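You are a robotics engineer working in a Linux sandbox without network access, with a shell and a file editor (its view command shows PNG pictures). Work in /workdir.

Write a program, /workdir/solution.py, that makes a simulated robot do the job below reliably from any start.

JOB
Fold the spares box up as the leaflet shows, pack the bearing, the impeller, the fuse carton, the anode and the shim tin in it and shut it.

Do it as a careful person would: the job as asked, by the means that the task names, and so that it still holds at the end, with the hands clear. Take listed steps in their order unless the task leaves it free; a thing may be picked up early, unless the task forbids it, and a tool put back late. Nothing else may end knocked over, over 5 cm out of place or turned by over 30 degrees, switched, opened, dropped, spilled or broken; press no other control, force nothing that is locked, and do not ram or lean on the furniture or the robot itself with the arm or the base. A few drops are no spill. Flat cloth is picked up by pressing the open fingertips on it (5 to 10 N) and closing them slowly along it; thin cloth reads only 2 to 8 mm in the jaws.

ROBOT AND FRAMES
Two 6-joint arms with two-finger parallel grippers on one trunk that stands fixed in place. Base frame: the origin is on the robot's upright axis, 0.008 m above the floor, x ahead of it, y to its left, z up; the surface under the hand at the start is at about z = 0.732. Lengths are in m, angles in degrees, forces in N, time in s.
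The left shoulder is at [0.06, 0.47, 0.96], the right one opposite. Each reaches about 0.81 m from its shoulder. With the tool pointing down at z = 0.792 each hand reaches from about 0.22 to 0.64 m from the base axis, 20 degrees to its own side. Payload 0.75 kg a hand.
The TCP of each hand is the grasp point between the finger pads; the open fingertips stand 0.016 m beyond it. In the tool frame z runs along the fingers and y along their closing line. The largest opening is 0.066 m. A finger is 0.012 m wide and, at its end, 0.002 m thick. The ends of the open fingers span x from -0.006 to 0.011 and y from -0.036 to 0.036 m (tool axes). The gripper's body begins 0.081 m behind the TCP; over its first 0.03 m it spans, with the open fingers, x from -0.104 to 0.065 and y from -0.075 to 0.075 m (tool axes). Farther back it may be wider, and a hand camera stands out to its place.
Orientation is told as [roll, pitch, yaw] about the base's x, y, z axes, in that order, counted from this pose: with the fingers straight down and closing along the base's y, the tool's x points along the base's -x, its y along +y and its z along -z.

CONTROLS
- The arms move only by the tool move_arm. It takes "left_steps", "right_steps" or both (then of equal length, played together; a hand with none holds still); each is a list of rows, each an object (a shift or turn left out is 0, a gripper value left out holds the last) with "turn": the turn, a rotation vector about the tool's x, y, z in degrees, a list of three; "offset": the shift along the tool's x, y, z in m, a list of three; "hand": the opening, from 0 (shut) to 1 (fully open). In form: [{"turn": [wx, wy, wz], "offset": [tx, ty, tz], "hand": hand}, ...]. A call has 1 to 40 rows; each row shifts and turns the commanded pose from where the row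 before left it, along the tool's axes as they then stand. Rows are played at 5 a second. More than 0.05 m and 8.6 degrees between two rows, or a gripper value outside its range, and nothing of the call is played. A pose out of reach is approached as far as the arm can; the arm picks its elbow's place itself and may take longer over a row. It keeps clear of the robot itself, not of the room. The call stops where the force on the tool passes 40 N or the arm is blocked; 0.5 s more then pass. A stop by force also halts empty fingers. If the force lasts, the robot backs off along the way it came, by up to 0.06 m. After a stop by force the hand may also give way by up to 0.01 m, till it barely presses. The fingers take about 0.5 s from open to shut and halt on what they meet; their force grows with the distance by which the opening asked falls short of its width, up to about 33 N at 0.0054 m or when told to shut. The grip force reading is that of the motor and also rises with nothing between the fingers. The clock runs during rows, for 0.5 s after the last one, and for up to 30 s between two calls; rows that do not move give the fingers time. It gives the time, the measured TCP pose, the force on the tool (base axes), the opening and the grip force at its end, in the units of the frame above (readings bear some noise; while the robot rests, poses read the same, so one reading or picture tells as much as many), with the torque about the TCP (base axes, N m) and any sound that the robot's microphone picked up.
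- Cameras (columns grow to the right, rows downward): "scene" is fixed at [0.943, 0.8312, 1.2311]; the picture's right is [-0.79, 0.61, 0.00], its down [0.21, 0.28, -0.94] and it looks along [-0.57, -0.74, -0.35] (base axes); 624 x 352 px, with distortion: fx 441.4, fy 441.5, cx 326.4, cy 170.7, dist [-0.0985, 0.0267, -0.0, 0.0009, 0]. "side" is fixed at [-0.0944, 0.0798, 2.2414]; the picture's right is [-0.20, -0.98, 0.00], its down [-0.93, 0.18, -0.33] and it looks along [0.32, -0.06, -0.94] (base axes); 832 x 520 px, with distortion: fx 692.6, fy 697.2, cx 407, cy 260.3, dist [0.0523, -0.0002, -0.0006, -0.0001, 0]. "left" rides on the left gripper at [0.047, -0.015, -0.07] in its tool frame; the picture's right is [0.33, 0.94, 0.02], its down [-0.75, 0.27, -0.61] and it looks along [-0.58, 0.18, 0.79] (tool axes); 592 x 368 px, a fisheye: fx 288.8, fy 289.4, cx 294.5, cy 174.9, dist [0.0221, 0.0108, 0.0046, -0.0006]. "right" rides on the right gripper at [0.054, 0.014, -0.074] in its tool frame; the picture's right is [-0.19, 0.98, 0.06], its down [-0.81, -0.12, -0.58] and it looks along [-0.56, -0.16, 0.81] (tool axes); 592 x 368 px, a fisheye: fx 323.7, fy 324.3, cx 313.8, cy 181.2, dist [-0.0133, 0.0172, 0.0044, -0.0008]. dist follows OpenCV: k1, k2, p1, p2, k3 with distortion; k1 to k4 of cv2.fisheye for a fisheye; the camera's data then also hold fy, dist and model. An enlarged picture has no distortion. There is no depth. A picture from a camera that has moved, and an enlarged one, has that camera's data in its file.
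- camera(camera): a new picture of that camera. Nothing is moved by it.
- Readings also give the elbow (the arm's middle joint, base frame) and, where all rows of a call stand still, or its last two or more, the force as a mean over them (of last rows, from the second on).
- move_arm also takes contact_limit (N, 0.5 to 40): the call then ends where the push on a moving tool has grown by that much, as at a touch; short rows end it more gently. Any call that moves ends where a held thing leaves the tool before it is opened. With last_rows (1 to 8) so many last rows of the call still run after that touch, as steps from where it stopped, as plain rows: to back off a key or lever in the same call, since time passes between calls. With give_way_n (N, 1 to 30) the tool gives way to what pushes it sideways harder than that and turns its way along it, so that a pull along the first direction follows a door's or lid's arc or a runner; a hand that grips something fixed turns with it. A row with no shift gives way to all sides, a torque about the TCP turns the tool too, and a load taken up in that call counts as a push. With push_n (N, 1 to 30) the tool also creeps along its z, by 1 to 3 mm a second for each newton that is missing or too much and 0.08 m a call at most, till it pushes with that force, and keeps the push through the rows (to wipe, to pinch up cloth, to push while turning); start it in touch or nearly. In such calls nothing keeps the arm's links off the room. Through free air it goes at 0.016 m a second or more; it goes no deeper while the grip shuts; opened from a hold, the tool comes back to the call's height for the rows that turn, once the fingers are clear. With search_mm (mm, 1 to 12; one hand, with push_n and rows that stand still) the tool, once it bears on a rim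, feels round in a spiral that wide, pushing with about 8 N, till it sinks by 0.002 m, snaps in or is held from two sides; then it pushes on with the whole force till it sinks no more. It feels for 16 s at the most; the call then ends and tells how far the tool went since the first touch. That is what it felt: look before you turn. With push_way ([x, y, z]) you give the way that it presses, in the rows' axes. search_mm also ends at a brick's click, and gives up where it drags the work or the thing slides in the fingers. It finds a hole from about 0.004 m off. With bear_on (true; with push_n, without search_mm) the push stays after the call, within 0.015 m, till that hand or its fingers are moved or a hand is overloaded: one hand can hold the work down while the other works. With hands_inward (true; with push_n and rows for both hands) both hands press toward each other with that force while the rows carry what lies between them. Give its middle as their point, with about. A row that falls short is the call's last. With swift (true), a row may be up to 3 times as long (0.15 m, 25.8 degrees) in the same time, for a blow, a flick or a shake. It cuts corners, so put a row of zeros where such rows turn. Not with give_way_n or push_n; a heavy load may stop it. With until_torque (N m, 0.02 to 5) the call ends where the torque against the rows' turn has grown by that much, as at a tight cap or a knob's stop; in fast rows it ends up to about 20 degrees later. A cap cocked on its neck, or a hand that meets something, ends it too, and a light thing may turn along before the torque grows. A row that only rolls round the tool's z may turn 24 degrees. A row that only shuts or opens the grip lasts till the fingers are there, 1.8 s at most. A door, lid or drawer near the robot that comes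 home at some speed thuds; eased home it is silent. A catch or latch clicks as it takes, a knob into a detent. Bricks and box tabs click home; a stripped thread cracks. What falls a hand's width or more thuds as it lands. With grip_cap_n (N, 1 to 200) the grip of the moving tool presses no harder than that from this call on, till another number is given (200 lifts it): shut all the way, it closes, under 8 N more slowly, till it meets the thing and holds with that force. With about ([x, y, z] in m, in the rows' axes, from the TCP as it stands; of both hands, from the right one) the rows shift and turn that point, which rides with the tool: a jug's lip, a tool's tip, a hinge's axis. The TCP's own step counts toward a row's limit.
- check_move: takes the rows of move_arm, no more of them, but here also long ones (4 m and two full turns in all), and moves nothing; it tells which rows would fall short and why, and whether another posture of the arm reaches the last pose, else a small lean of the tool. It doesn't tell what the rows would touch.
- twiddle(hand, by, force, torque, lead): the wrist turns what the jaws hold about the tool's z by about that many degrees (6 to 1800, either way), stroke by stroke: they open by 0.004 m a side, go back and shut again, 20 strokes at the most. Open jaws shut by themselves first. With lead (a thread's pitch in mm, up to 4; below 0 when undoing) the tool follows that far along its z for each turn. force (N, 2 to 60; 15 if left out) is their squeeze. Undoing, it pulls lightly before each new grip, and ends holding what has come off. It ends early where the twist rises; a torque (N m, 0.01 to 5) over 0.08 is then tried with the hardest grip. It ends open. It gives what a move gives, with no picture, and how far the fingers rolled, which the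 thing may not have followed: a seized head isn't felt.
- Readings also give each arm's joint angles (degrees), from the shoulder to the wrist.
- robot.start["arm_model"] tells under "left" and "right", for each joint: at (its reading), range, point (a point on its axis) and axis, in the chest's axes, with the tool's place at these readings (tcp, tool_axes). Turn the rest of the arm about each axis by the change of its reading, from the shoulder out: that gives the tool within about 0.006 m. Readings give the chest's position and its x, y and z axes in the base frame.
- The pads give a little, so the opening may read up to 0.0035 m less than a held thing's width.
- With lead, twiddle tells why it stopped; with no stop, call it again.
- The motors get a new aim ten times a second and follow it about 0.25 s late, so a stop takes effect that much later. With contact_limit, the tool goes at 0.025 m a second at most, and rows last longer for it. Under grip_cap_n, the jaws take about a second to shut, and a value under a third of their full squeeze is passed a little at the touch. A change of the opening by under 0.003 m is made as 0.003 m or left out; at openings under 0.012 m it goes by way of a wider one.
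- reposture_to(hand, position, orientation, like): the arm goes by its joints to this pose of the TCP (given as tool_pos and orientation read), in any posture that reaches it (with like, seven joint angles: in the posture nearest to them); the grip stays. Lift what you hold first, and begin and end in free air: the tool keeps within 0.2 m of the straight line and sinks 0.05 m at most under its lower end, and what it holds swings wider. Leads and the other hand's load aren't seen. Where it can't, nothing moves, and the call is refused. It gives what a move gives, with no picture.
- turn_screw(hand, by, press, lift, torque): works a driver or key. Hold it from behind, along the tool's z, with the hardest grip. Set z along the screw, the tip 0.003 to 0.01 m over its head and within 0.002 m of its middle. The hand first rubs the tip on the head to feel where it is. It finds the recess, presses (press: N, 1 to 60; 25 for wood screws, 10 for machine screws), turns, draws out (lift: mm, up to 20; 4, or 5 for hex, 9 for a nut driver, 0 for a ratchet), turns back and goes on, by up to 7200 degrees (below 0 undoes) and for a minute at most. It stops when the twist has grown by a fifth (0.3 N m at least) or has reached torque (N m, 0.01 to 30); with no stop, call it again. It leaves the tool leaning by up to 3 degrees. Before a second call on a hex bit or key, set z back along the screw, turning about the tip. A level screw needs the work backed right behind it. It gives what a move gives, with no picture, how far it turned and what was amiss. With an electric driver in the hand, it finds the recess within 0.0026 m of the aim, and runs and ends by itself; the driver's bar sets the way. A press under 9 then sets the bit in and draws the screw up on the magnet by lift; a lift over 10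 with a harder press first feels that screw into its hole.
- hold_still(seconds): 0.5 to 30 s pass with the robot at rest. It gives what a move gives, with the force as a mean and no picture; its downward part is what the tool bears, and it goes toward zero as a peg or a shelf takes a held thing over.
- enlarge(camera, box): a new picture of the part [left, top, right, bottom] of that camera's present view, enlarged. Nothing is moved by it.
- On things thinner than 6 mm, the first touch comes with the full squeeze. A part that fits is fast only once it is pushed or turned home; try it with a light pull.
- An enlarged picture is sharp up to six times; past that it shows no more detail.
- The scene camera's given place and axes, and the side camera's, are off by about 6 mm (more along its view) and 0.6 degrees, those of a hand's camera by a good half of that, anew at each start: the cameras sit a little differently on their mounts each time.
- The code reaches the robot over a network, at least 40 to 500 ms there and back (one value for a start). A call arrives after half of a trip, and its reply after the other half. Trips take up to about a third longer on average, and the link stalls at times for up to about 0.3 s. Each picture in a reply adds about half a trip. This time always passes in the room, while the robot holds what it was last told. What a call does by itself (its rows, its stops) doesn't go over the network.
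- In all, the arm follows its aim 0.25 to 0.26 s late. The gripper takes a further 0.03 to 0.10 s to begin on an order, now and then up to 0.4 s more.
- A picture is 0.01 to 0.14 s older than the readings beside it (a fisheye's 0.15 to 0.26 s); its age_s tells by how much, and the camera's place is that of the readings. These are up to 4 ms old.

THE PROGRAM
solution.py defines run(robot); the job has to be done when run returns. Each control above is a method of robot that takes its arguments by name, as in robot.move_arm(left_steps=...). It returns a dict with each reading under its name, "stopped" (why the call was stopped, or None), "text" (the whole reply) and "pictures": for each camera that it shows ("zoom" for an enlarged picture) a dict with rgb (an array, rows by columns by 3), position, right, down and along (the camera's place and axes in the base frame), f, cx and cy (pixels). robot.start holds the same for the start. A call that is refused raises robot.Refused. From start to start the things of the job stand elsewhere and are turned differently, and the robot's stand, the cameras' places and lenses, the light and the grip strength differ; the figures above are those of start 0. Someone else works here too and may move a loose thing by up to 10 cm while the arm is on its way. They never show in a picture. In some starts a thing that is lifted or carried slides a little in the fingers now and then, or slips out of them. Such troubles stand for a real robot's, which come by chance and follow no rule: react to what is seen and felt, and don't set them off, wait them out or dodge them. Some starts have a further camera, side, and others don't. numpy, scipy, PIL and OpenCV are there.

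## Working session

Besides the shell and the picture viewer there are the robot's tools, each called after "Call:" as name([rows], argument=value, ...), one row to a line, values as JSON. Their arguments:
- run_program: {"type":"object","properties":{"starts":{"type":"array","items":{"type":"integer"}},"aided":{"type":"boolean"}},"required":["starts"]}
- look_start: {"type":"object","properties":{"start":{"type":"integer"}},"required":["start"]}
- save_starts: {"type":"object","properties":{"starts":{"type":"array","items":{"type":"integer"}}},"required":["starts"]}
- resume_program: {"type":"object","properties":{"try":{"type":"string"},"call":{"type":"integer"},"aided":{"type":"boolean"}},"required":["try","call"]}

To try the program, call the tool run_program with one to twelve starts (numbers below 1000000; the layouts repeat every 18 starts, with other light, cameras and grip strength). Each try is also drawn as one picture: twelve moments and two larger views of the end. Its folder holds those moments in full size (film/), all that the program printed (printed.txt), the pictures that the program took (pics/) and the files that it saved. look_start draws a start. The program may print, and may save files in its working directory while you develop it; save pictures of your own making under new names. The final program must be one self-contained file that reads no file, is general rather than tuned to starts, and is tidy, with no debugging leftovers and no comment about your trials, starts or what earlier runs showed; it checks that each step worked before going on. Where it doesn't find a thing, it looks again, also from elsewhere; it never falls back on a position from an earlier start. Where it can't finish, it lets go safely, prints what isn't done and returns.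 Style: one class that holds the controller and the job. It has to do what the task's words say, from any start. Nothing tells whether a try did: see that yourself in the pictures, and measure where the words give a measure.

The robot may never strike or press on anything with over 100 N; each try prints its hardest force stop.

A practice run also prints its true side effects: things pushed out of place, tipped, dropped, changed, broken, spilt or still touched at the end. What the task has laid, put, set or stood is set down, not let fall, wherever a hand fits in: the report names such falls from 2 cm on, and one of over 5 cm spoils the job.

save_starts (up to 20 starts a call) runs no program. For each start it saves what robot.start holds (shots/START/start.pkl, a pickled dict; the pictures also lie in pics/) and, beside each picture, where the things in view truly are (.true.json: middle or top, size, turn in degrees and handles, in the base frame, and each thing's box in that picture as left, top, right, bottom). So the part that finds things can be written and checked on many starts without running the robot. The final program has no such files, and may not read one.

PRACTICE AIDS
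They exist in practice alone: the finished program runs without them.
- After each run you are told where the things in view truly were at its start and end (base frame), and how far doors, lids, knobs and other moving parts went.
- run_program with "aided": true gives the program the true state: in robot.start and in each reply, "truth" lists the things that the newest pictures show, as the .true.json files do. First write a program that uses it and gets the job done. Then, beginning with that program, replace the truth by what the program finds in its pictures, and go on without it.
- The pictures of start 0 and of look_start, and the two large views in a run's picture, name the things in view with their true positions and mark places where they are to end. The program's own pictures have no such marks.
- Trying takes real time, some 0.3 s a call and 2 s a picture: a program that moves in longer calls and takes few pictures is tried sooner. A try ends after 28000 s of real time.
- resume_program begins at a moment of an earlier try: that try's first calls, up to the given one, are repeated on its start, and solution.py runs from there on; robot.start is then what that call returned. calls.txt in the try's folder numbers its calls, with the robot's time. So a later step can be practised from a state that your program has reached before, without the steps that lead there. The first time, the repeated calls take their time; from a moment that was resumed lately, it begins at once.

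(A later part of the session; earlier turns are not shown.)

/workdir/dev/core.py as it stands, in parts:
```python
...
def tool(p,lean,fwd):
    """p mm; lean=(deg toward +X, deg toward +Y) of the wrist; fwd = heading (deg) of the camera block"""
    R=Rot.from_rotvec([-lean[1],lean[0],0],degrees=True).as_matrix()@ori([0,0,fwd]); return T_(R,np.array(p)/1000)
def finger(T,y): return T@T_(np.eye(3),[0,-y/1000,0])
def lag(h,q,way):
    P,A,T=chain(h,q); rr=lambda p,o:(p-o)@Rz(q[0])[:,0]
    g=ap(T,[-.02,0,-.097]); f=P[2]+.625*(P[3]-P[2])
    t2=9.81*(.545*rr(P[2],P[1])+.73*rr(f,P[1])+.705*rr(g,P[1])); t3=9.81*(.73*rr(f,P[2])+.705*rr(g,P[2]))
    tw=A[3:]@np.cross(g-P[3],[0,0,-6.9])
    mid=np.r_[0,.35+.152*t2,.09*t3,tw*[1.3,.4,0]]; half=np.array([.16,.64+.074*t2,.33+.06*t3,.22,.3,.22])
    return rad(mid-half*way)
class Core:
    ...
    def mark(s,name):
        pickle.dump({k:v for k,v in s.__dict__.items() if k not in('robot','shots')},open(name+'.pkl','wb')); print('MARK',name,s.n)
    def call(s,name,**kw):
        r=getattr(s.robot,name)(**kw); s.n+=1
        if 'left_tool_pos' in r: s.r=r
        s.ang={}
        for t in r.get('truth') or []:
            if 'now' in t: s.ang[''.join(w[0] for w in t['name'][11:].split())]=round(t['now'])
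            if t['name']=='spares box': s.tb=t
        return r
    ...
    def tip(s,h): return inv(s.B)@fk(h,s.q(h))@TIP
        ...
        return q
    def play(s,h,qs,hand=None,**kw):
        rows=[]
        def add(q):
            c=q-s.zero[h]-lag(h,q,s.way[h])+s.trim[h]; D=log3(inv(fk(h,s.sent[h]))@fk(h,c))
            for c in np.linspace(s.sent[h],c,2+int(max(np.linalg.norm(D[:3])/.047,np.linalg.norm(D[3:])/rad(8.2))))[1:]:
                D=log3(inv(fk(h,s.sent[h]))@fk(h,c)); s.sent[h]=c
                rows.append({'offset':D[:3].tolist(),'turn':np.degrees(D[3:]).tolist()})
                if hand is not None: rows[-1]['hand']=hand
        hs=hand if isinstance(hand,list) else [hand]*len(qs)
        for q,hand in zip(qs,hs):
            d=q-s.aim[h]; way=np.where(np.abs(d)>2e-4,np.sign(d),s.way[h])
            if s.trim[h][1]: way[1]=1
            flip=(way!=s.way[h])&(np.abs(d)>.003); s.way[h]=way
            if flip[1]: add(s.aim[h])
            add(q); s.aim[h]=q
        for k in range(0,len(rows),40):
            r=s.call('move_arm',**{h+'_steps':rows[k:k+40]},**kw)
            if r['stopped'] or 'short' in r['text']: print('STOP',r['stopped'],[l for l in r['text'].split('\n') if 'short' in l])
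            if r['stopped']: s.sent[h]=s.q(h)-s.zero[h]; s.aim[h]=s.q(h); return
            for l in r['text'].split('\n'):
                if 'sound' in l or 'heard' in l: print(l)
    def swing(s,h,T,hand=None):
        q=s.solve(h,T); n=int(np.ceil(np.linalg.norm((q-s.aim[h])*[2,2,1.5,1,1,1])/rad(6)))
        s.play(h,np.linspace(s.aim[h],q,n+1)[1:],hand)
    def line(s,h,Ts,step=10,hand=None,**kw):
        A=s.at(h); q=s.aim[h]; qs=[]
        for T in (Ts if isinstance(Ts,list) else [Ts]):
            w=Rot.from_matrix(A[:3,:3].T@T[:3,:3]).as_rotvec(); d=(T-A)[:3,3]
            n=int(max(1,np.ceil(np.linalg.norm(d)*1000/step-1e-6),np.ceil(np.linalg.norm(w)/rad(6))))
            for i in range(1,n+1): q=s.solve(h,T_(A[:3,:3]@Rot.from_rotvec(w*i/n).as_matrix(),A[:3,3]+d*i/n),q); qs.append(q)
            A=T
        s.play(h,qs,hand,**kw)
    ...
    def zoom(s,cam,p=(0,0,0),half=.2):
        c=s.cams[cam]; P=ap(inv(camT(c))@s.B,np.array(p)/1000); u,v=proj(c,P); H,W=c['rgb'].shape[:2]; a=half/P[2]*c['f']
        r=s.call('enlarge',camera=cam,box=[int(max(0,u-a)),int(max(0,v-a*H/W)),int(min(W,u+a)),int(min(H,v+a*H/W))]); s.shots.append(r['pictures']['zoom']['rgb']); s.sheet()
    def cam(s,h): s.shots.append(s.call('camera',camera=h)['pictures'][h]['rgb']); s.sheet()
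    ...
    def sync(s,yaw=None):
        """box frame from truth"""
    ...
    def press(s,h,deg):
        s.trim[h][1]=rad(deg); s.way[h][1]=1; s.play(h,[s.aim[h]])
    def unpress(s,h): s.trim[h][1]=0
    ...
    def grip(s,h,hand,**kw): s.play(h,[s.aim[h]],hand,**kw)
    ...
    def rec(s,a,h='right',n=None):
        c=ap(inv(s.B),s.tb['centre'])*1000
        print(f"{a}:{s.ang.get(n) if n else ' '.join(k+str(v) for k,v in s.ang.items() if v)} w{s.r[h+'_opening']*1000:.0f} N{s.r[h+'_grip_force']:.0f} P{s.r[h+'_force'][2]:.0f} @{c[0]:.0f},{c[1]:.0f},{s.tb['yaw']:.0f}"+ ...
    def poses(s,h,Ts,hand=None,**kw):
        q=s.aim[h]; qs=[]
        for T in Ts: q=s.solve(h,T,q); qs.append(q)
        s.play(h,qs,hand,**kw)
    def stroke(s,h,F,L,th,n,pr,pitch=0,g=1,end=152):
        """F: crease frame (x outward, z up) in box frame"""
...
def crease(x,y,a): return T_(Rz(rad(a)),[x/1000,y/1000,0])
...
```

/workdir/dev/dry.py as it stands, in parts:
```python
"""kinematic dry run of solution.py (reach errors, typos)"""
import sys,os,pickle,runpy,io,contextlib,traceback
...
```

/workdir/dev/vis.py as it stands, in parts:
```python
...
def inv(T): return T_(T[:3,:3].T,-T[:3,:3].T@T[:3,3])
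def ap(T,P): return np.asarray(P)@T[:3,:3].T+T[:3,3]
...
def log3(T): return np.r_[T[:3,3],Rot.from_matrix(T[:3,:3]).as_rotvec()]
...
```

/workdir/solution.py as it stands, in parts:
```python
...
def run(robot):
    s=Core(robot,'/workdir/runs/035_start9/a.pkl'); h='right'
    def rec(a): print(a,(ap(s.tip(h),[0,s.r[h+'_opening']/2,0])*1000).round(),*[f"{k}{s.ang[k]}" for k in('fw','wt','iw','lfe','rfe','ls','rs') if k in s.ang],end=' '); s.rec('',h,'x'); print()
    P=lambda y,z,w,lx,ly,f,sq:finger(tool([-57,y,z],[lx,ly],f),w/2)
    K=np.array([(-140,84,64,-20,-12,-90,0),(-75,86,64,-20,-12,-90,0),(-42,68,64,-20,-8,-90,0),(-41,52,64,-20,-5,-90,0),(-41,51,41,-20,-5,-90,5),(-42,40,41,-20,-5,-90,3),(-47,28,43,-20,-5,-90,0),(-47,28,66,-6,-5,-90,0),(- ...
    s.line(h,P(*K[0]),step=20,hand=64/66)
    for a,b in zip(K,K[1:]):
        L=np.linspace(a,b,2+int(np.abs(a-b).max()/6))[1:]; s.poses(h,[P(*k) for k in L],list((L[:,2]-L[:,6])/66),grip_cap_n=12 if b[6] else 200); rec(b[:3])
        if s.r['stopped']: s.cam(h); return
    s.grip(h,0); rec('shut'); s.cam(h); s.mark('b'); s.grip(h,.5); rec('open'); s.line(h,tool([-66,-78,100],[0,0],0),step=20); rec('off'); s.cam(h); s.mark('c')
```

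Call:
resume_program(try="035_start9", call=160, aided=true)

```text
start 9: the program ran to its end; ended at 306 s after 12 calls; force stops 0; side effects: sb box inner is still touched; sb box right side is still touched; picture: runs/036_start9/film.png
truly, at the start (base frame, m): spares box middle [0.381, -0.103, 0.743], turned 21.0 degrees; bearing middle [0.384, -0.399, 0.752], turned 77.0 degrees; spares box inside top [0.38, -0.101, 0.744], turned 21.0 degrees; impeller middle [0.495, -0.364, 0.752], turned 123.0 degrees; fuse carton middle [0.675, -0.428, 0.751], turned -122.0 degrees; anode middle [0.54, 0.221, 0.751], turned 127.0 degrees; shim tin middle [0.339, 0.292, 0.752], turned -120.0 degrees; spares box lid middle [0.308, 0.091, 0.743], turned to 0.0 degrees (shut 90.0, open 0.0); spares box back wall middle [0.343, -0.003, 0.743], turned to -0.0 degrees (shut 90.0, open 0.0); spares box inner wall middle [0.438, -0.254, 0.743], turned to -0.0 degrees (shut 90.0, open 0.0); spares box right lid wing middle [0.411, 0.133, 0.743], turned to 0.0 degrees (shut 90.0, open 0.0); spares box wall top middle [0.428, -0.228, 0.743], turned to -0.0 degrees (shut 90.0, open 0.0); spares box left front ear middle [0.305, -0.246, 0.743], turned to -0.0 degrees (shut 90.0, open 0.0); spares box right back ear middle [0.457, 0.039, 0.743], turned to 0.0 degrees (shut 90.0, open 0.0); spares box front wall middle [0.418, -0.202, 0.743], turned to -0.0 degrees (shut 90.0, open 0.0); spares box lid flap middle [0.274, 0.182, 0.743], turned to 0.0 degrees (shut 90.0, open 0.0)
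truly, at the end (base frame, m): spares box middle [0.379, -0.126, 0.743], turned 18.0 degrees; bearing middle [0.384, -0.399, 0.752], turned 77.0 degrees; spares box inside top [0.378, -0.125, 0.744], turned 18.0 degrees; impeller middle [0.495, -0.364, 0.752], turned 123.0 degrees; fuse carton middle [0.675, -0.428, 0.751], turned -122.0 degrees; anode middle [0.54, 0.221, 0.751], turned 127.0 degrees; shim tin middle [0.339, 0.292, 0.752], turned -120.0 degrees; spares box left front ear middle [0.337, -0.222, 0.769], turned to 89.5 degrees (shut 90.0, open 0.0); spares box right side middle [0.471, -0.097, 0.768], turned to 89.6 degrees (shut 90.0, open 0.0); spares box inner wall middle [0.399, -0.189, 0.777], turned to 114.3 degrees (shut 90.0, open 0.0); spares box front wall middle [0.403, -0.204, 0.768], turned to 89.3 degrees (shut 90.0, open 0.0); spares box wall top middle [0.403, -0.203, 0.795], turned to 35.8 degrees (shut 90.0, open 0.0); spares box right back ear middle [0.439, 0.004, 0.767], turned to -1.2 degrees (shut 90.0, open 0.0); spares box left side middle [0.285, -0.156, 0.768], turned to 86.2 degrees (shut 90.0, open 0.0); spares box right front ear middle [0.467, -0.181, 0.768], turned to 89.6 degrees (shut 90.0, open 0.0); spares box back wall middle [0.347, -0.025, 0.743], turned to 0.0 degrees (shut 90.0, open 0.0)
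truly, parts that move: spares box lid turns from 90 (shut) to 0 (open) degrees: 0 at the start, 0 to 0 on the way, 0 at the end; spares box back wall turns from 90 (shut) to 0 (open) degrees: -0 at the start, -0 to -0 on the way, 0 at the end; spares box inner wall turns from 90 (shut) to 0 (open) degrees: -0 at the start, -0 to 114.3 on the way, 114.3 at the end; spares box right lid wing turns from 90 (shut) to 0 (open) degrees: 0 at the start, 0 to 0 on the way, 0 at the end; spares box wall top turns from 90 (shut) to 0 (open) degrees: -0 at the start, -0 to 36.8 on the way, 35.8 at the end; spares box left front ear turns from 90 (shut) to 0 (open) degrees: -0 at the start, -0 to 97.5 on the way, 89.5 at the end; spares box right back ear turns from 90 (shut) to 0 (open) degrees: 0 at the start, -1.2 to 0 on the way, -1.2 at the end; spares box front wall turns from 90 (shut) to 0 (open) degrees: -0 at the start, -0 to 89.3 on the way, 89.3 at the end
[-75  86  64] [-56. -75.  87.] fw59 wt23 iw51 lfe87 rfe87 ls77 rs89 :None w64 N0 P2 @-0,-2,17 | 
[-42  68  64] [-56. -43.  69.] fw77 wt27 iw60 lfe87 rfe89 ls77 rs89 :None w64 N1 P4 @-0,-2,17 | 
[-41  52  64] [-56. -33.  60.] fw85 wt24 iw69 lfe98 rfe89 ls78 rs89 :None w64 N1 P10 @-0,-2,17 | 
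[-41  51  41] [-58. -41.  51.] fw78 wt34 iw76 lfe89 rfe89 ls92 rs89 :None w37 N3 P8 @1,-4,18 | 
[-42  40  41] [-58. -40.  43.] fw80 wt36 iw83 lfe89 rfe89 ls92 rs89 :None w37 N3 P11 @2,-4,18 | 
[-47  28  43] [-56. -43.  31.] fw83 wt36 iw97 lfe89 rfe89 ls89 rs89 :None w43 N1 P6 @2,-4,18 | 
[-47  28  66] [-53. -44.  31.] fw83 wt35 iw99 lfe89 rfe89 ls89 rs89 :None w66 N0 P5 @2,-4,18 | 
[-50  28  66] [-56. -48.  31.] fw82 wt32 iw98 lfe89 rfe89 ls89 rs89 :None w66 N0 P4 @2,-4,18 | 
[-52  26  34] [-56. -55.  27.] fw89 wt32 iw106 lfe89 rfe90 ls85 rs89 :None w33 N4 P7 @2,-5,19 | 
STOP stopped in row 2 (right hand): the held thing left the tool; the commanded pose is now the measured one []
[-60  20  25] [-56. -59.  23.] fw89 wt37 iw114 lfe90 rfe90 ls86 rs90 :None w26 N1 P2 @4,-3,18 |
```

```bash
cd /workdir && python3 - <<'E'
p='dev/core.py'; t=open(p).read()
old=t[t.index("    def play(s,h"):t.index("    def swing(")]
new='''    def play(s,h,qs,hand=None,**kw):
        todo=[]; cmd=lambda q:q-s.zero[h]-lag(h,q,s.way[h])+s.trim[h]
        for q,w in zip(qs,hand if isinstance(hand,list) else [hand]*len(qs)):
            d=q-s.aim[h]; way=np.where(np.abs(d)>2e-4,np.sign(d),s.way[h])
            if s.trim[h][1]: way[1]=1
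            flip=(way!=s.way[h])&(np.abs(d)>.003); s.way[h]=way
            if flip[1]: todo.append((cmd(s.aim[h]),w))
            todo.append((cmd(q),w)); s.aim[h]=q
        while todo:
            rows=[]; own=[]
            for i,(c,w) in enumerate(todo[:30]):
                D=log3(inv(fk(h,s.sent[h]))@fk(h,c))
                for c in np.linspace(s.sent[h],c,2+int(max(np.linalg.norm(D[:3])/.047,np.linalg.norm(D[3:])/rad(8.2))))[1:]:
                    D=log3(inv(fk(h,s.sent[h]))@fk(h,c)); s.sent[h]=c; own.append(i)
                    rows.append({'offset':D[:3].tolist(),'turn':np.degrees(D[3:]).tolist()})
                    if w is not None: rows[-1]['hand']=float(w)
                if len(rows)>35: break
            r=s.call('move_arm',**{h+'_steps':rows},**kw)
            for l in r['text'].split('\\n'):
                if 'sound' in l or 'heard' in l or 'short' in l or 'click' in l: print(l[:120])
            if r['stopped']:
                s.sent[h]=s.q(h)-s.zero[h]
                if 'left the tool' in r['stopped']: print('(lost)',end=''); todo=todo[own[int(r['stopped'].split()[3])-1]:]; continue
                print('STOP',r['stopped'][:90]); s.aim[h]=s.q(h); return
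            todo=todo[own[-1]+1:]
'''
open(p,'w').write(t.replace(old,new))
p='solution.py'; t=open(p).read()
t=t.replace("; rec(b[:3])\n","\n        if b[5]==0: rec(b[:3])\n")
t=t.replace("s.mark('b'); s.grip(h,.5); rec('open'); s.line(h,tool([-66,-78,100],[0,0],0),step=20); rec('off'); s.cam(h); s.mark('c')","s.mark('b'); s.press(h,1.5); rec('press'); s.press(h,2.5); rec('press'); s.unpress(h); s.grip(h,.5); rec('open'); s.line(h,tool([-57,-78,100],[0,0],0),step=20); rec('off'); s.cam(h); s.mark('c')")
open(p,'w').write(t)
E
python3 dev/dry.py
```

```text
dry ok
```

Call:
resume_program(try="035_start9", call=160, aided=true)

```text
start 9: the program ran to its end; ended at 317 s after 22 calls; force stops 0; side effects: sb box right side is still touched; picture: runs/037_start9/film.png
truly, at the start (base frame, m): spares box middle [0.381, -0.103, 0.743], turned 21.0 degrees; bearing middle [0.384, -0.399, 0.752], turned 77.0 degrees; spares box inside top [0.38, -0.101, 0.744], turned 21.0 degrees; impeller middle [0.495, -0.364, 0.752], turned 123.0 degrees; fuse carton middle [0.675, -0.428, 0.751], turned -122.0 degrees; anode middle [0.54, 0.221, 0.751], turned 127.0 degrees; shim tin middle [0.339, 0.292, 0.752], turned -120.0 degrees; spares box lid middle [0.308, 0.091, 0.743], turned to 0.0 degrees (shut 90.0, open 0.0); spares box back wall middle [0.343, -0.003, 0.743], turned to -0.0 degrees (shut 90.0, open 0.0); spares box inner wall middle [0.438, -0.254, 0.743], turned to -0.0 degrees (shut 90.0, open 0.0); spares box right lid wing middle [0.411, 0.133, 0.743], turned to 0.0 degrees (shut 90.0, open 0.0); spares box wall top middle [0.428, -0.228, 0.743], turned to -0.0 degrees (shut 90.0, open 0.0); spares box left front ear middle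 [0.305, -0.246, 0.743], turned to -0.0 degrees (shut 90.0, open 0.0); spares box right back ear middle [0.457, 0.039, 0.743], turned to 0.0 degrees (shut 90.0, open 0.0); spares box front wall middle [0.418, -0.202, 0.743], turned to -0.0 degrees (shut 90.0, open 0.0); spares box lid flap middle [0.274, 0.182, 0.743], turned to 0.0 degrees (shut 90.0, open 0.0)
truly, at the end (base frame, m): spares box middle [0.379, -0.126, 0.743], turned 18.0 degrees; bearing middle [0.384, -0.399, 0.752], turned 77.0 degrees; spares box inside top [0.379, -0.125, 0.745], turned 18.0 degrees; impeller middle [0.495, -0.364, 0.752], turned 123.0 degrees; fuse carton middle [0.675, -0.428, 0.751], turned -122.0 degrees; anode middle [0.54, 0.221, 0.751], turned 127.0 degrees; shim tin middle [0.339, 0.292, 0.752], turned -120.0 degrees; spares box right side middle [0.471, -0.097, 0.768], turned to 89.2 degrees (shut 90.0, open 0.0); spares box right back ear middle [0.44, 0.004, 0.767], turned to -1.2 degrees (shut 90.0, open 0.0); spares box inner wall middle [0.407, -0.215, 0.799], turned to 72.0 degrees (shut 90.0, open 0.0); spares box left front ear middle [0.334, -0.224, 0.773], turned to 87.5 degrees (shut 90.0, open 0.0); spares box wall top middle [0.414, -0.235, 0.784], turned to 28.6 degrees (shut 90.0, open 0.0); spares box front wall middle [0.409, -0.219, 0.762], turned to 49.8 degrees (shut 90.0, open 0.0); spares box right front ear middle [0.468, -0.182, 0.768], turned to 86.5 degrees (shut 90.0, open 0.0); spares box back wall middle [0.347, -0.025, 0.743], turned to 0.1 degrees (shut 90.0, open 0.0); spares box left side middle [0.283, -0.157, 0.767], turned to 78.8 degrees (shut 90.0, open 0.0)
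truly, parts that move: spares box lid turns from 90 (shut) to 0 (open) degrees: 0 at the start, 0 to 0 on the way, 0 at the end; spares box back wall turns from 90 (shut) to 0 (open) degrees: -0 at the start, -0.1 to 0.1 on the way, 0.1 at the end; spares box inner wall turns from 90 (shut) to 0 (open) degrees: -0 at the start, -0 to 124.1 on the way, 72 at the end; spares box right lid wing turns from 90 (shut) to 0 (open) degrees: 0 at the start, 0 to 0 on the way, 0 at the end; spares box wall top turns from 90 (shut) to 0 (open) degrees: -0 at the start, -0 to 58.7 on the way, 28.6 at the end; spares box left front ear turns from 90 (shut) to 0 (open) degrees: -0 at the start, -0 to 97.6 on the way, 87.5 at the end; spares box right back ear turns from 90 (shut) to 0 (open) degrees: 0 at the start, -1.2 to 0 on the way, -1.2 at the end; spares box front wall turns from 90 (shut) to 0 (open) degrees: -0 at the start, -0 to 90.6 on the way, 49.8 at the end
[-50  28  66] [-56. -48.  30.] fw82 wt32 iw98 lfe89 rfe89 ls89 rs89 :None w66 N0 P4 @2,-4,18 | 
[-52  26  34] [-56. -55.  27.] fw90 wt30 iw106 lfe91 rfe90 ls85 rs89 :None w33 N3 P8 @2,-5,19 | 
(lost)[-60  20  25] [-56. -61.  23.] fw90 wt36 iw116 lfe90 rfe90 ls86 rs90 :None w23 N5 P3 @4,-4,18 | 
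(lost)[-68  16  17] [-55. -66.  23.] fw90 wt40 iw122 lfe90 rfe90 ls87 rs90 :None w18 N2 P5 @5,-3,18 | 
[-73  13  10] [-54. -72.  21.] fw90 wt49 iw124 lfe90 rfe90 ls88 rs90 :None w11 N13 P8 @6,-2,17 | 
shut [-54. -74.  20.] fw91 wt56 iw123 lfe90 rfe90 ls88 rs90 :None w8 N32 P8 @7,-1,17 | 
MARK b 177
press [-54. -74.  20.] fw91 wt58 iw122 lfe90 rfe90 ls88 rs90 :None w8 N31 P22 @7,-1,17 | 
press [-54. -74.  20.] fw91 wt59 iw121 lfe90 rfe90 ls88 rs90 :None w8 N32 P31 @7,-1,17 | 
open [-56. -61.  12.] fw89 wt45 iw112 lfe90 rfe90 ls88 rs90 :None w33 N0 P-3 @6,-4,19 | 
off [-54. -61. 108.] fw50 wt29 iw72 lfe88 rfe86 ls79 rs89 :None w33 N0 P-7 @4,-3,18 | 
MARK c 182
```

```bash
cd /workdir && cat > solution.py <<'E'
import sys; sys.path.insert(0,'/workdir/dev')
from core import *
sin=lambda a:np.sin(rad(a)); cos=lambda a:np.cos(rad(a))
def run(robot):
    s=Core(robot,'/workdir/runs/029_start9/a.pkl'); h='right'
    def rec(a): print(a,(ap(s.tip(h),[0,s.r[h+'_opening']/2,0])*1000).round(),*[f"{k}{s.ang[k]}" for k in('fw','wt','iw','lfe','rfe','ls','rs') if k in s.ang],end=' '); s.rec('',h,'x'); print()
    H=lambda z,x=97:tool([x,25,z],[0,38],-90)
    s.unpress('left'); s.line('left',tool([0,90,90],[0,32],90),step=20); s.swing('left',H(90,104)); s.sync(); s.line('left',[H(50,104),H(28)])
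    s.grip('left',0,grip_cap_n=200); s.press('left',1.2)
    P=lambda y,z,w,lx,ly,f,sq:finger(tool([-55,y,z],[lx,ly],f),w/2)
    K=np.array([(-158,70,66,-24,-16,-90,0),(-125,86,66,-24,-14,-90,0),(-75,90,66,-24,-12,-90,0),(-48,74,66,-24,-8,-90,0),(-40,56,66,-24,-5,-90,0),(-40,56,44,-24,-5,-90,5),(-39,56,44,-24,-5,-90,5),(-38,38,44,-20,-5,-90,3),(-45,26,46,-20,-5,-90,0),(-45,26,66,-6,-5,-90,0),(-48,26,66,0,-6,0,0),(-51,24,35,0,-6,0,0),(-59,18,26,0,-5,0,0),(-68,14,17,0,-2,0,0),(-73,12,10,0,0,0,0)])
    s.swing(h,P(-170,115,*K[0,2:]),hand=1); s.line(h,P(*K[0]),step=20); s.mark('a')
    for a,b in zip(K,K[1:]):
        L=np.linspace(a,b,2+int(np.abs(a-b).max()/6))[1:]; s.poses(h,[P(*k) for k in L],list((L[:,2]-L[:,6])/66),grip_cap_n=12 if b[6] else 200)
        if b[0]>-70: rec(b[:3])
        if s.r['stopped']: s.cam(h); return
    s.grip(h,0); rec('shut'); s.cam(h); s.mark('b'); s.grip(h,.5); rec('open'); s.line(h,tool([-57,-78,100],[0,0],0),step=20); rec('off'); s.cam(h); s.mark('c')
E
python3 dev/dry.py
```

```text
[14] Exception('reach right [-0.085 -0.039  0.043] [ 56.117  14.628 133.255 -48.241  15.048 174.664]')
```

Call:
resume_program(try="029_start9", call=131, aided=true)

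```text
start 9: the program crashed; ended at 261 s after 12 calls; force stops 0; side effects: sb box inner is still touched; sb box right side is still touched; picture: runs/038_start9/film.png
truly, at the start (base frame, m): spares box middle [0.381, -0.103, 0.743], turned 21.0 degrees; bearing middle [0.384, -0.399, 0.752], turned 77.0 degrees; spares box inside top [0.38, -0.101, 0.744], turned 21.0 degrees; impeller middle [0.495, -0.364, 0.752], turned 123.0 degrees; fuse carton middle [0.675, -0.428, 0.751], turned -122.0 degrees; anode middle [0.54, 0.221, 0.751], turned 127.0 degrees; shim tin middle [0.339, 0.292, 0.752], turned -120.0 degrees; spares box lid middle [0.308, 0.091, 0.743], turned to 0.0 degrees (shut 90.0, open 0.0); spares box back wall middle [0.343, -0.003, 0.743], turned to -0.0 degrees (shut 90.0, open 0.0); spares box inner wall middle [0.438, -0.254, 0.743], turned to -0.0 degrees (shut 90.0, open 0.0); spares box right lid wing middle [0.411, 0.133, 0.743], turned to 0.0 degrees (shut 90.0, open 0.0); spares box wall top middle [0.428, -0.228, 0.743], turned to -0.0 degrees (shut 90.0, open 0.0); spares box left front ear middle [0.305, -0.246, 0.743], turned to -0.0 degrees (shut 90.0, open 0.0); spares box right back ear middle [0.457, 0.039, 0.743], turned to 0.0 degrees (shut 90.0, open 0.0); spares box front wall middle [0.418, -0.202, 0.743], turned to -0.0 degrees (shut 90.0, open 0.0); spares box lid flap middle [0.274, 0.182, 0.743], turned to 0.0 degrees (shut 90.0, open 0.0)
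truly, at the end (base frame, m): spares box middle [0.373, -0.123, 0.743], turned 16.0 degrees; bearing middle [0.384, -0.399, 0.752], turned 77.0 degrees; spares box inside top [0.373, -0.121, 0.744], turned 16.0 degrees; impeller middle [0.495, -0.364, 0.752], turned 123.0 degrees; fuse carton middle [0.675, -0.428, 0.751], turned -122.0 degrees; anode middle [0.54, 0.221, 0.751], turned 127.0 degrees; shim tin middle [0.339, 0.292, 0.752], turned -120.0 degrees; spares box right side middle [0.466, -0.095, 0.768], turned to 88.8 degrees (shut 90.0, open 0.0); spares box left front ear middle [0.324, -0.214, 0.773], turned to 97.5 degrees (shut 90.0, open 0.0); spares box right back ear middle [0.438, 0.006, 0.767], turned to -1.2 degrees (shut 90.0, open 0.0); spares box left side middle [0.276, -0.151, 0.767], turned to 79.0 degrees (shut 90.0, open 0.0); spares box inner wall middle [0.389, -0.177, 0.811], turned to 14.0 degrees (shut 90.0, open 0.0); spares box wall top middle [0.395, -0.198, 0.795], turned to 41.3 degrees (shut 90.0, open 0.0); spares box front wall middle [0.396, -0.201, 0.768], turned to 90.7 degrees (shut 90.0, open 0.0); spares box right front ear middle [0.46, -0.179, 0.768], turned to 90.2 degrees (shut 90.0, open 0.0); spares box back wall middle [0.344, -0.02, 0.743], turned to 0.0 degrees (shut 90.0, open 0.0)
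truly, parts that move: spares box lid turns from 90 (shut) to 0 (open) degrees: 0 at the start, 0 to 0 on the way, -0 at the end; spares box back wall turns from 90 (shut) to 0 (open) degrees: -0 at the start, -0 to -0 on the way, 0 at the end; spares box inner wall turns from 90 (shut) to 0 (open) degrees: -0 at the start, -0 to 14 on the way, 14 at the end; spares box right lid wing turns from 90 (shut) to 0 (open) degrees: 0 at the start, 0 to 0 on the way, 0 at the end; spares box wall top turns from 90 (shut) to 0 (open) degrees: -0 at the start, -0 to 41.3 on the way, 41.3 at the end; spares box left front ear turns from 90 (shut) to 0 (open) degrees: -0 at the start, -0 to 97.5 on the way, 97.5 at the end; spares box right back ear turns from 90 (shut) to 0 (open) degrees: 0 at the start, -1.2 to 0 on the way, -1.2 at the end; spares box front wall turns from 90 (shut) to 0 (open) degrees: -0 at the start, -0 to 90.7 on the way, 90.7 at the end
MARK a 140
[-48  74  66] [-53. -53.  74.] fw91 wt41 iw14 lfe98 rfe90 ls79 rs89 :None w66 N0 P6 @-1,-2,16 | 
Traceback (most recent call last):
  File "solution.py", line 14, in run
    L=np.linspace(a,b,2+int(np.abs(a-b).max()/6))[1:]; s.poses(h,[P(*k) for k in L],list((L[:,2]-L[:,6])/66),grip_cap_n=12 if b[6] else 200)
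                                                       ~~~~~~~^^^^^^^^^^^^^^^^^^^^^^^^^^^^^^^^^^^^^^^^^^^^^^^^^^^^^^^^^^^^^^^^^^^^^^^^^^^^^^
  File "/workdir/dev/core.py", line 112, in poses
    for T in Ts: q=s.solve(h,T,q); qs.append(q)
                   ~~~~~~~^^^^^^^
  File "/workdir/dev/core.py", line 42, in solve
    if q is None or (q<QLO+.03).any() or (q>QHI-.03).any(): raise Exception(f'reach {h} {T[:3,3]} {q if q is None else np.degrees(q)}')
                                                            ^^^^^^^^^^^^^^^^^^^^^^^^^^^^^^^^^^^^^^^^^^^^^^^^^^^^^^^^^^^^^^^^^^^^^^^^^^^
Exception: reach right [-0.085 -0.039  0.043] [ 55.742  14.558 133.384 -48.289  14.913 174.5  ]
```

```bash
cd /workdir && python3 - <<'E'
p='solution.py'; t=open(p).read()
old=t[t.index("    K=np.array"):t.index("(-48,26,66,0,-6,0,0)")]
t=t.replace(old,"    K=np.array([(-158,70,66,0,-16,-90,0),(-125,86,66,-5,-10,-90,0),(-75,90,66,-15,0,-90,0),(-48,74,66,-24,8,-90,0),(-40,56,66,-24,8,-90,0),(-40,56,44,-24,8,-90,5),(-39,56,44,-24,8,-90,5),(-38,38,44,-20,8,-90,3),(-45,26,46,-20,8,-90,0),(-45,26,66,-6,0,-90,0),")
open(p,'w').write(t)
E
python3 dev/dry.py
```

```text
[14] Exception('reach right [-0.085 -0.043  0.047] [ 62.136  17.444 126.665 -45.43   32.64  173.793]')
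```

```bash
cd /workdir && sed -i '/K=np.array/s/,-90,\([035]\))/,-78,\1)/g' solution.py && python3 dev/dry.py
```

```text
dry ok
```

Call:
resume_program(try="029_start9", call=131, aided=true)

```text
start 9: the program ran to its end; ended at 281 s after 29 calls; force stops 0; side effects: sb box right side is still touched; picture: runs/039_start9/film.png
truly, at the start (base frame, m): spares box middle [0.381, -0.103, 0.743], turned 21.0 degrees; bearing middle [0.384, -0.399, 0.752], turned 77.0 degrees; spares box inside top [0.38, -0.101, 0.744], turned 21.0 degrees; impeller middle [0.495, -0.364, 0.752], turned 123.0 degrees; fuse carton middle [0.675, -0.428, 0.751], turned -122.0 degrees; anode middle [0.54, 0.221, 0.751], turned 127.0 degrees; shim tin middle [0.339, 0.292, 0.752], turned -120.0 degrees; spares box lid middle [0.308, 0.091, 0.743], turned to 0.0 degrees (shut 90.0, open 0.0); spares box back wall middle [0.343, -0.003, 0.743], turned to -0.0 degrees (shut 90.0, open 0.0); spares box inner wall middle [0.438, -0.254, 0.743], turned to -0.0 degrees (shut 90.0, open 0.0); spares box right lid wing middle [0.411, 0.133, 0.743], turned to 0.0 degrees (shut 90.0, open 0.0); spares box wall top middle [0.428, -0.228, 0.743], turned to -0.0 degrees (shut 90.0, open 0.0); spares box left front ear middle [0.305, -0.246, 0.743], turned to -0.0 degrees (shut 90.0, open 0.0); spares box right back ear middle [0.457, 0.039, 0.743], turned to 0.0 degrees (shut 90.0, open 0.0); spares box front wall middle [0.418, -0.202, 0.743], turned to -0.0 degrees (shut 90.0, open 0.0); spares box lid flap middle [0.274, 0.182, 0.743], turned to 0.0 degrees (shut 90.0, open 0.0)
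truly, at the end (base frame, m): spares box middle [0.378, -0.123, 0.743], turned 18.0 degrees; bearing middle [0.384, -0.399, 0.752], turned 77.0 degrees; spares box inside top [0.378, -0.121, 0.745], turned 18.0 degrees; impeller middle [0.495, -0.364, 0.752], turned 123.0 degrees; fuse carton middle [0.675, -0.428, 0.751], turned -122.0 degrees; anode middle [0.54, 0.221, 0.751], turned 127.0 degrees; shim tin middle [0.339, 0.292, 0.752], turned -120.0 degrees; spares box right side middle [0.471, -0.093, 0.768], turned to 89.3 degrees (shut 90.0, open 0.0); spares box right back ear middle [0.439, 0.008, 0.768], turned to -1.2 degrees (shut 90.0, open 0.0); spares box inner wall middle [0.407, -0.21, 0.803], turned to 32.0 degrees (shut 90.0, open 0.0); spares box left front ear middle [0.334, -0.221, 0.773], turned to 87.5 degrees (shut 90.0, open 0.0); spares box wall top middle [0.413, -0.229, 0.784], turned to 57.2 degrees (shut 90.0, open 0.0); spares box front wall middle [0.408, -0.215, 0.762], turned to 51.0 degrees (shut 90.0, open 0.0); spares box right front ear middle [0.467, -0.178, 0.768], turned to 86.7 degrees (shut 90.0, open 0.0); spares box back wall middle [0.346, -0.022, 0.743], turned to 0.0 degrees (shut 90.0, open 0.0); spares box left side middle [0.282, -0.154, 0.767], turned to 78.8 degrees (shut 90.0, open 0.0)
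truly, parts that move: spares box lid turns from 90 (shut) to 0 (open) degrees: 0 at the start, 0 to 0 on the way, 0 at the end; spares box back wall turns from 90 (shut) to 0 (open) degrees: -0 at the start, -0.1 to 0.1 on the way, 0 at the end; spares box inner wall turns from 90 (shut) to 0 (open) degrees: -0 at the start, -0 to 61.6 on the way, 32 at the end; spares box right lid wing turns from 90 (shut) to 0 (open) degrees: 0 at the start, 0 to 0 on the way, 0 at the end; spares box wall top turns from 90 (shut) to 0 (open) degrees: -0 at the start, -0 to 98.4 on the way, 57.2 at the end; spares box left front ear turns from 90 (shut) to 0 (open) degrees: -0 at the start, -0 to 103.9 on the way, 87.5 at the end; spares box right back ear turns from 90 (shut) to 0 (open) degrees: 0 at the start, -1.2 to 0 on the way, -1.2 at the end; spares box front wall turns from 90 (shut) to 0 (open) degrees: -0 at the start, -0 to 90.6 on the way, 51 at the end
MARK a 140
[-48  74  66] [-51. -52.  77.] fw91 wt41 iw14 lfe97 rfe90 ls79 rs89 :None w66 N0 P7 @-0,-3,16 | 
[-40  56  66] [-51. -44.  59.] fw91 wt67 iw15 lfe104 rfe90 ls84 rs89 :None w66 N0 P8 @-0,-3,16 | 
[-40  56  44] [-54. -43.  57.] fw90 wt73 iw13 lfe90 rfe90 ls92 rs89 :None w46 N4 P5 @-0,-3,17 | 
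[-39  56  44] [-57. -43.  55.] fw90 wt77 iw12 lfe90 rfe90 ls92 rs89 :None w40 N4 P7 @2,-2,17 | 
[-38  38  44] [-57. -38.  40.] fw90 wt95 iw13 lfe90 rfe90 ls92 rs90 :None w40 N2 P12 @2,-2,17 | 
[-45  26  46] [-54. -39.  32.] fw90 wt98 iw24 lfe90 rfe90 ls90 rs90 :None w45 N1 P10 @3,-3,17 | 
[-45  26  66] [-50. -40.  35.] fw90 wt97 iw21 lfe90 rfe90 ls90 rs90 :None w66 N1 P-4 @3,-4,17 | 
[-48  26  66] [-54. -46.  29.] fw90 wt98 iw26 lfe90 rfe90 ls90 rs90 :None w66 N1 P6 @3,-4,17 | 
[-51  24  35] [-53. -54.  27.] fw90 wt98 iw33 lfe90 rfe90 ls90 rs90 :None w34 N6 P10 @4,-6,19 | 
(lost)[-59  18  26] [-53. -60.  21.] fw90 wt98 iw52 lfe90 rfe90 ls90 rs90 :None w25 N4 P3 @4,-4,18 | 
[-68  14  17] [-51. -65.  21.] fw90 wt97 iw60 lfe90 rfe90 ls90 rs90 :None w20 N20 P2 @7,-4,18 | 
shut [-51. -67.  20.] fw89 wt97 iw62 lfe90 rfe90 ls90 rs90 :None w20 N31 P5 @6,-5,18 | 
MARK b 157
open [-50. -60.  21.] fw88 wt96 iw52 lfe90 rfe90 ls90 rs90 :None w33 N1 P5 @7,-5,18 | 
off [-54. -63. 107.] fw51 wt57 iw32 lfe88 rfe87 ls79 rs89 :None w32 N0 P-8 @4,-4,18 | 
MARK c 160
```

```bash
cd /workdir; ls start0 start0/pics pics | head -40
```

```text
pics:

start0:
pics

start0/pics:
000_left.json
000_left.png
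000_right.json
000_right.png
000_scene.json
000_scene.png
000_side.json
000_side.png
```

View /workdir/runs/039_start9/sheet.png

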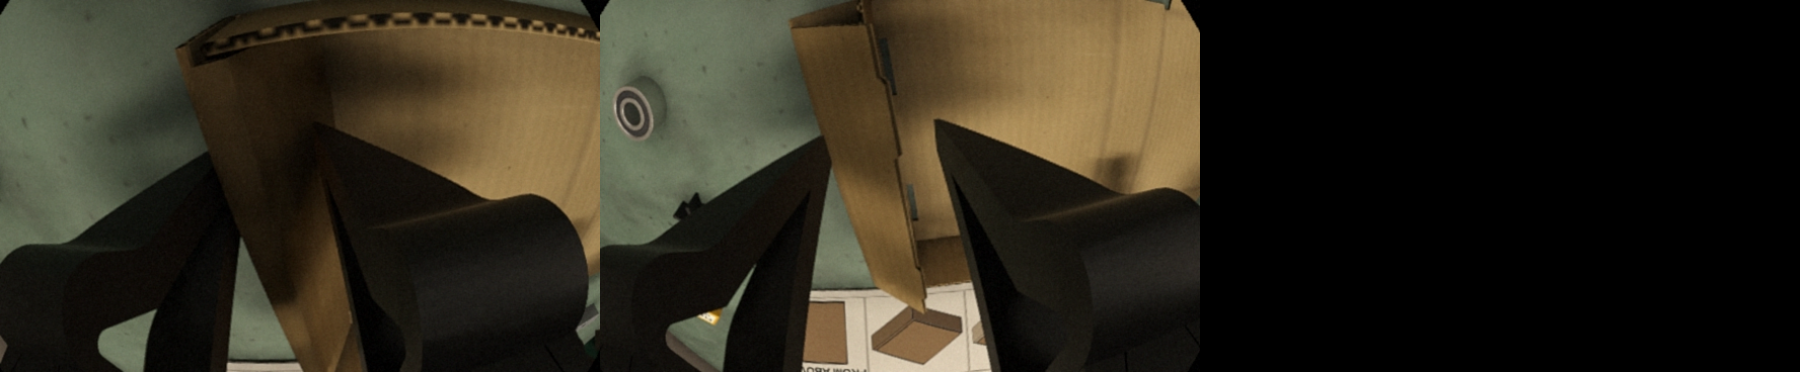

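```bash
cd /workdir && cat > solution.py <<'E'
import sys; sys.path.insert(0,'/workdir/dev')
from core import *
def run(robot):
    s=Core(robot,'/workdir/runs/039_start9/b.pkl'); h='right'
    def rec(a): print(a,(ap(s.tip(h),[0,s.r[h+'_opening']/2,0])*1000).round(),*[f"{k}{s.ang[k]}" for k in('fw','wt','iw','ls','rs') if k in s.ang],end=' '); s.rec('',h,'x'); print()
    W=lambda:s.r[h+'_opening']*1000
    P=lambda y,z,w,l:finger(tool([-52,y,z],[0,l],0),w/2)
    s.poses(h,[P(-60,19,28,0)],28/66); rec('open')
    s.poses(h,[P(-58,14,30,4),P(-58,10,30,8),P(-58,10,30,12)],30/66); rec('low')
    s.poses(h,[P(-63,10,24,12)],0); rec('shut')
    for k in range(3):
        w=W(); s.poses(h,[P(-88+w*.8,10,w*.8,12-6*k)],0); rec('follow')
    s.cam(h); s.poses(h,[P(-78,10,10,0)],0); s.press(h,1.5); rec('press'); s.unpress(h); s.grip(h,.5); rec('open'); s.line(h,tool([-57,-78,100],[0,0],0),step=20); rec('off'); s.cam(h); s.mark('c')
E
python3 dev/dry.py
```

```text
dry ok
```

Call:
resume_program(try="039_start9", call=157, aided=true)

```text
start 9: the program ran to its end; ended at 290 s after 12 calls; force stops 0; side effects: sb box right side is still touched; picture: runs/040_start9/film.png
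truly, at the start (base frame, m): spares box middle [0.381, -0.103, 0.743], turned 21.0 degrees; bearing middle [0.384, -0.399, 0.752], turned 77.0 degrees; spares box inside top [0.38, -0.101, 0.744], turned 21.0 degrees; impeller middle [0.495, -0.364, 0.752], turned 123.0 degrees; fuse carton middle [0.675, -0.428, 0.751], turned -122.0 degrees; anode middle [0.54, 0.221, 0.751], turned 127.0 degrees; shim tin middle [0.339, 0.292, 0.752], turned -120.0 degrees; spares box lid middle [0.308, 0.091, 0.743], turned to 0.0 degrees (shut 90.0, open 0.0); spares box back wall middle [0.343, -0.003, 0.743], turned to -0.0 degrees (shut 90.0, open 0.0); spares box inner wall middle [0.438, -0.254, 0.743], turned to -0.0 degrees (shut 90.0, open 0.0); spares box right lid wing middle [0.411, 0.133, 0.743], turned to 0.0 degrees (shut 90.0, open 0.0); spares box wall top middle [0.428, -0.228, 0.743], turned to -0.0 degrees (shut 90.0, open 0.0); spares box left front ear middle [0.305, -0.246, 0.743], turned to -0.0 degrees (shut 90.0, open 0.0); spares box right back ear middle [0.457, 0.039, 0.743], turned to 0.0 degrees (shut 90.0, open 0.0); spares box front wall middle [0.418, -0.202, 0.743], turned to -0.0 degrees (shut 90.0, open 0.0); spares box lid flap middle [0.274, 0.182, 0.743], turned to 0.0 degrees (shut 90.0, open 0.0)
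truly, at the end (base frame, m): spares box middle [0.381, -0.122, 0.743], turned 18.0 degrees; bearing middle [0.384, -0.399, 0.752], turned 77.0 degrees; spares box inside top [0.38, -0.12, 0.745], turned 18.0 degrees; impeller middle [0.495, -0.364, 0.752], turned 123.0 degrees; fuse carton middle [0.675, -0.428, 0.751], turned -122.0 degrees; anode middle [0.54, 0.221, 0.751], turned 127.0 degrees; shim tin middle [0.339, 0.292, 0.752], turned -120.0 degrees; spares box right side middle [0.472, -0.092, 0.768], turned to 90.0 degrees (shut 90.0, open 0.0); spares box right back ear middle [0.44, 0.009, 0.768], turned to -1.2 degrees (shut 90.0, open 0.0); spares box wall top middle [0.405, -0.196, 0.793], turned to 69.8 degrees (shut 90.0, open 0.0); spares box left front ear middle [0.341, -0.217, 0.768], turned to 89.6 degrees (shut 90.0, open 0.0); spares box inner wall middle [0.404, -0.193, 0.77], turned to 108.4 degrees (shut 90.0, open 0.0); spares box front wall middle [0.406, -0.199, 0.768], turned to 89.8 degrees (shut 90.0, open 0.0); spares box right front ear middle [0.469, -0.176, 0.768], turned to 89.6 degrees (shut 90.0, open 0.0); spares box back wall middle [0.348, -0.021, 0.743], turned to -0.0 degrees (shut 90.0, open 0.0); spares box left side middle [0.289, -0.152, 0.768], turned to 89.6 degrees (shut 90.0, open 0.0)
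truly, parts that move: spares box lid turns from 90 (shut) to 0 (open) degrees: 0 at the start, 0 to 0 on the way, 0 at the end; spares box back wall turns from 90 (shut) to 0 (open) degrees: -0 at the start, -0.1 to 0.4 on the way, -0 at the end; spares box inner wall turns from 90 (shut) to 0 (open) degrees: -0 at the start, -0 to 110.6 on the way, 108.4 at the end; spares box right lid wing turns from 90 (shut) to 0 (open) degrees: 0 at the start, 0 to 0 on the way, 0 at the end; spares box wall top turns from 90 (shut) to 0 (open) degrees: -0 at the start, -0 to 98.4 on the way, 69.8 at the end; spares box left front ear turns from 90 (shut) to 0 (open) degrees: -0 at the start, -0 to 103.9 on the way, 89.6 at the end; spares box right back ear turns from 90 (shut) to 0 (open) degrees: 0 at the start, -1.2 to 0 on the way, -1.2 at the end; spares box front wall turns from 90 (shut) to 0 (open) degrees: -0 at the start, -0 to 90.6 on the way, 89.8 at the end
open [-48. -61.  26.] fw88 wt96 iw51 ls90 rs91 :None w28 N2 P-9 @7,-5,19 tilt1 | 
low [-46. -60.  19.] fw90 wt96 iw55 ls90 rs90 :None w29 N3 P5 @9,-4,19 | 
shut [-46. -66.  21.] fw91 wt81 iw82 ls90 rs90 :None w20 N30 P-3 @9,-2,18 | 
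follow [-46. -74.  22.] fw90 wt70 iw110 ls90 rs90 :None w11 N29 P-2 @9,-1,18 | 
follow [-45. -75.  22.] fw90 wt70 iw110 ls90 rs90 :None w9 N24 P-1 @10,-3,18 | 
follow [-46. -76.  22.] fw90 wt70 iw111 ls90 rs90 :None w9 N23 P-2 @9,-3,18 | 
press [-46. -76.  22.] fw90 wt70 iw110 ls90 rs90 :None w9 N22 P22 @9,-3,18 | 
open [-49. -66.  13.] fw90 wt70 iw108 ls90 rs90 :None w34 N0 P-0 @8,-4,18 | 
off [-54. -61. 110.] fw90 wt70 iw108 ls90 rs90 :None w34 N0 P-7 @8,-4,18 | 
MARK c 169
```

View /workdir/runs/040_start9/sheet.png

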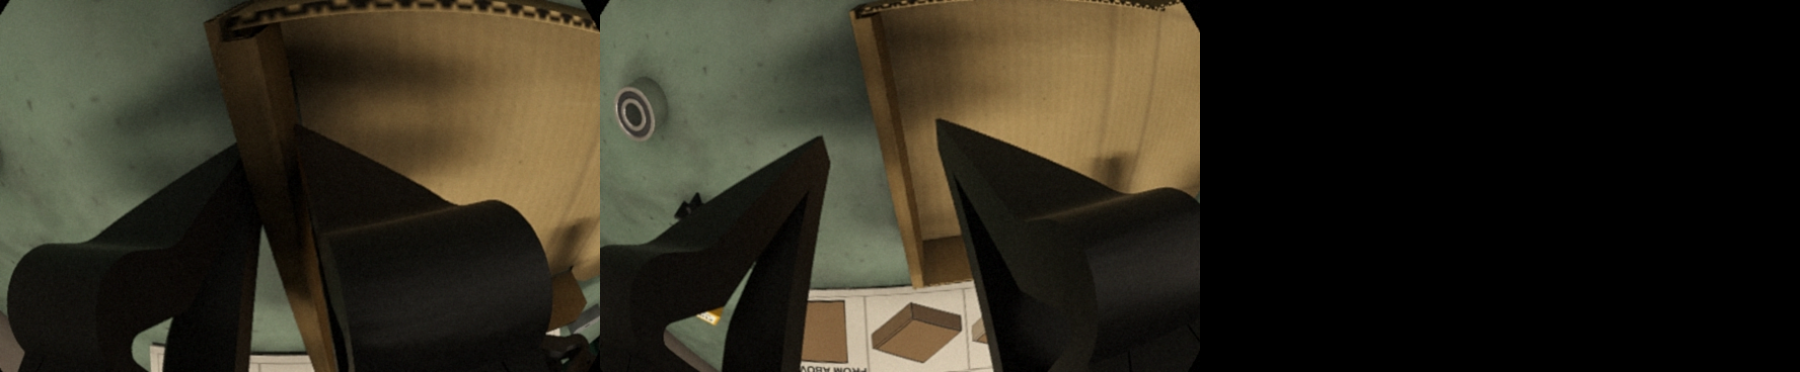

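```bash
cd /workdir && cat > solution.py <<'E'
import sys; sys.path.insert(0,'/workdir/dev')
from core import *
sin=lambda a:np.sin(rad(a)); cos=lambda a:np.cos(rad(a))
def run(robot):
    s=Core(robot,'/workdir/runs/040_start9/c.pkl'); h='right'; L='left'
    def rec(a,ks='fw wt iw',h=h): print(a,*[f"{k}{s.ang[k]}" for k in ks.split() if k in s.ang],end=' '); s.rec('',h,'x'); print()
    s.unpress(L); s.grip(L,1); s.line(L,tool([104,70,100],[0,38],-90),step=20); s.sync()
    T=lambda x,z:tool([x,-77,z],[0,0],-80)
    s.swing(h,T(0,80),hand=.6); s.line(h,[T(0,62),T(0,52)]); s.press(h,1.2); rec('p'); s.press(h,2.3); rec('p'); print(s.r['text'][-300:]); s.unpress(h); s.line(h,T(0,80)); rec('off')
    G=lambda z:tool([0,-78.4,z],[0,0],0)
    s.swing(h,G(80)); s.line(h,G(22),step=15); s.grip(h,0,grip_cap_n=200)
    s.B=T_(Rz(rad(5)),[.39,-.10,s.B[2,3]]); s.line(h,G(23),step=5); s.press(h,1.5); s.sync(); rec('moved'); print(s.B[:2,3])
    for g,n in((1,'rbe'),(-1,'lbe')):
        P=lambda a,z=20,r=42:finger(tool([g*(99-r*sin(a)),78+r*cos(a),z],[0,20],90),-33*g)
        s.swing(L,P(-20,90),hand=1); s.line(L,P(-20),step=20)
        s.line(L,[P(b) for b in range(-10,131,14)]); rec(g,n,L)
        s.line(L,[P(b) for b in(110,90,70,50)]+[P(50,90)],step=20); rec('off',n,L)
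    s.sync(); s.mark('a')
    s.swing(L,tool([0,300,90],[0,0],0)); s.stroke(L,crease(0,283.8,90),41.5,0,'lf',2.5,0,-1); s.mark('b'); s.zoom('scene',(0,100,0),.3)
E
python3 dev/dry.py
```

```text
dry ok
```

```bash
cd /workdir && sed -i "s/'lf',2.5/'lf',2.2/" solution.py
```

```text
(no output)
```

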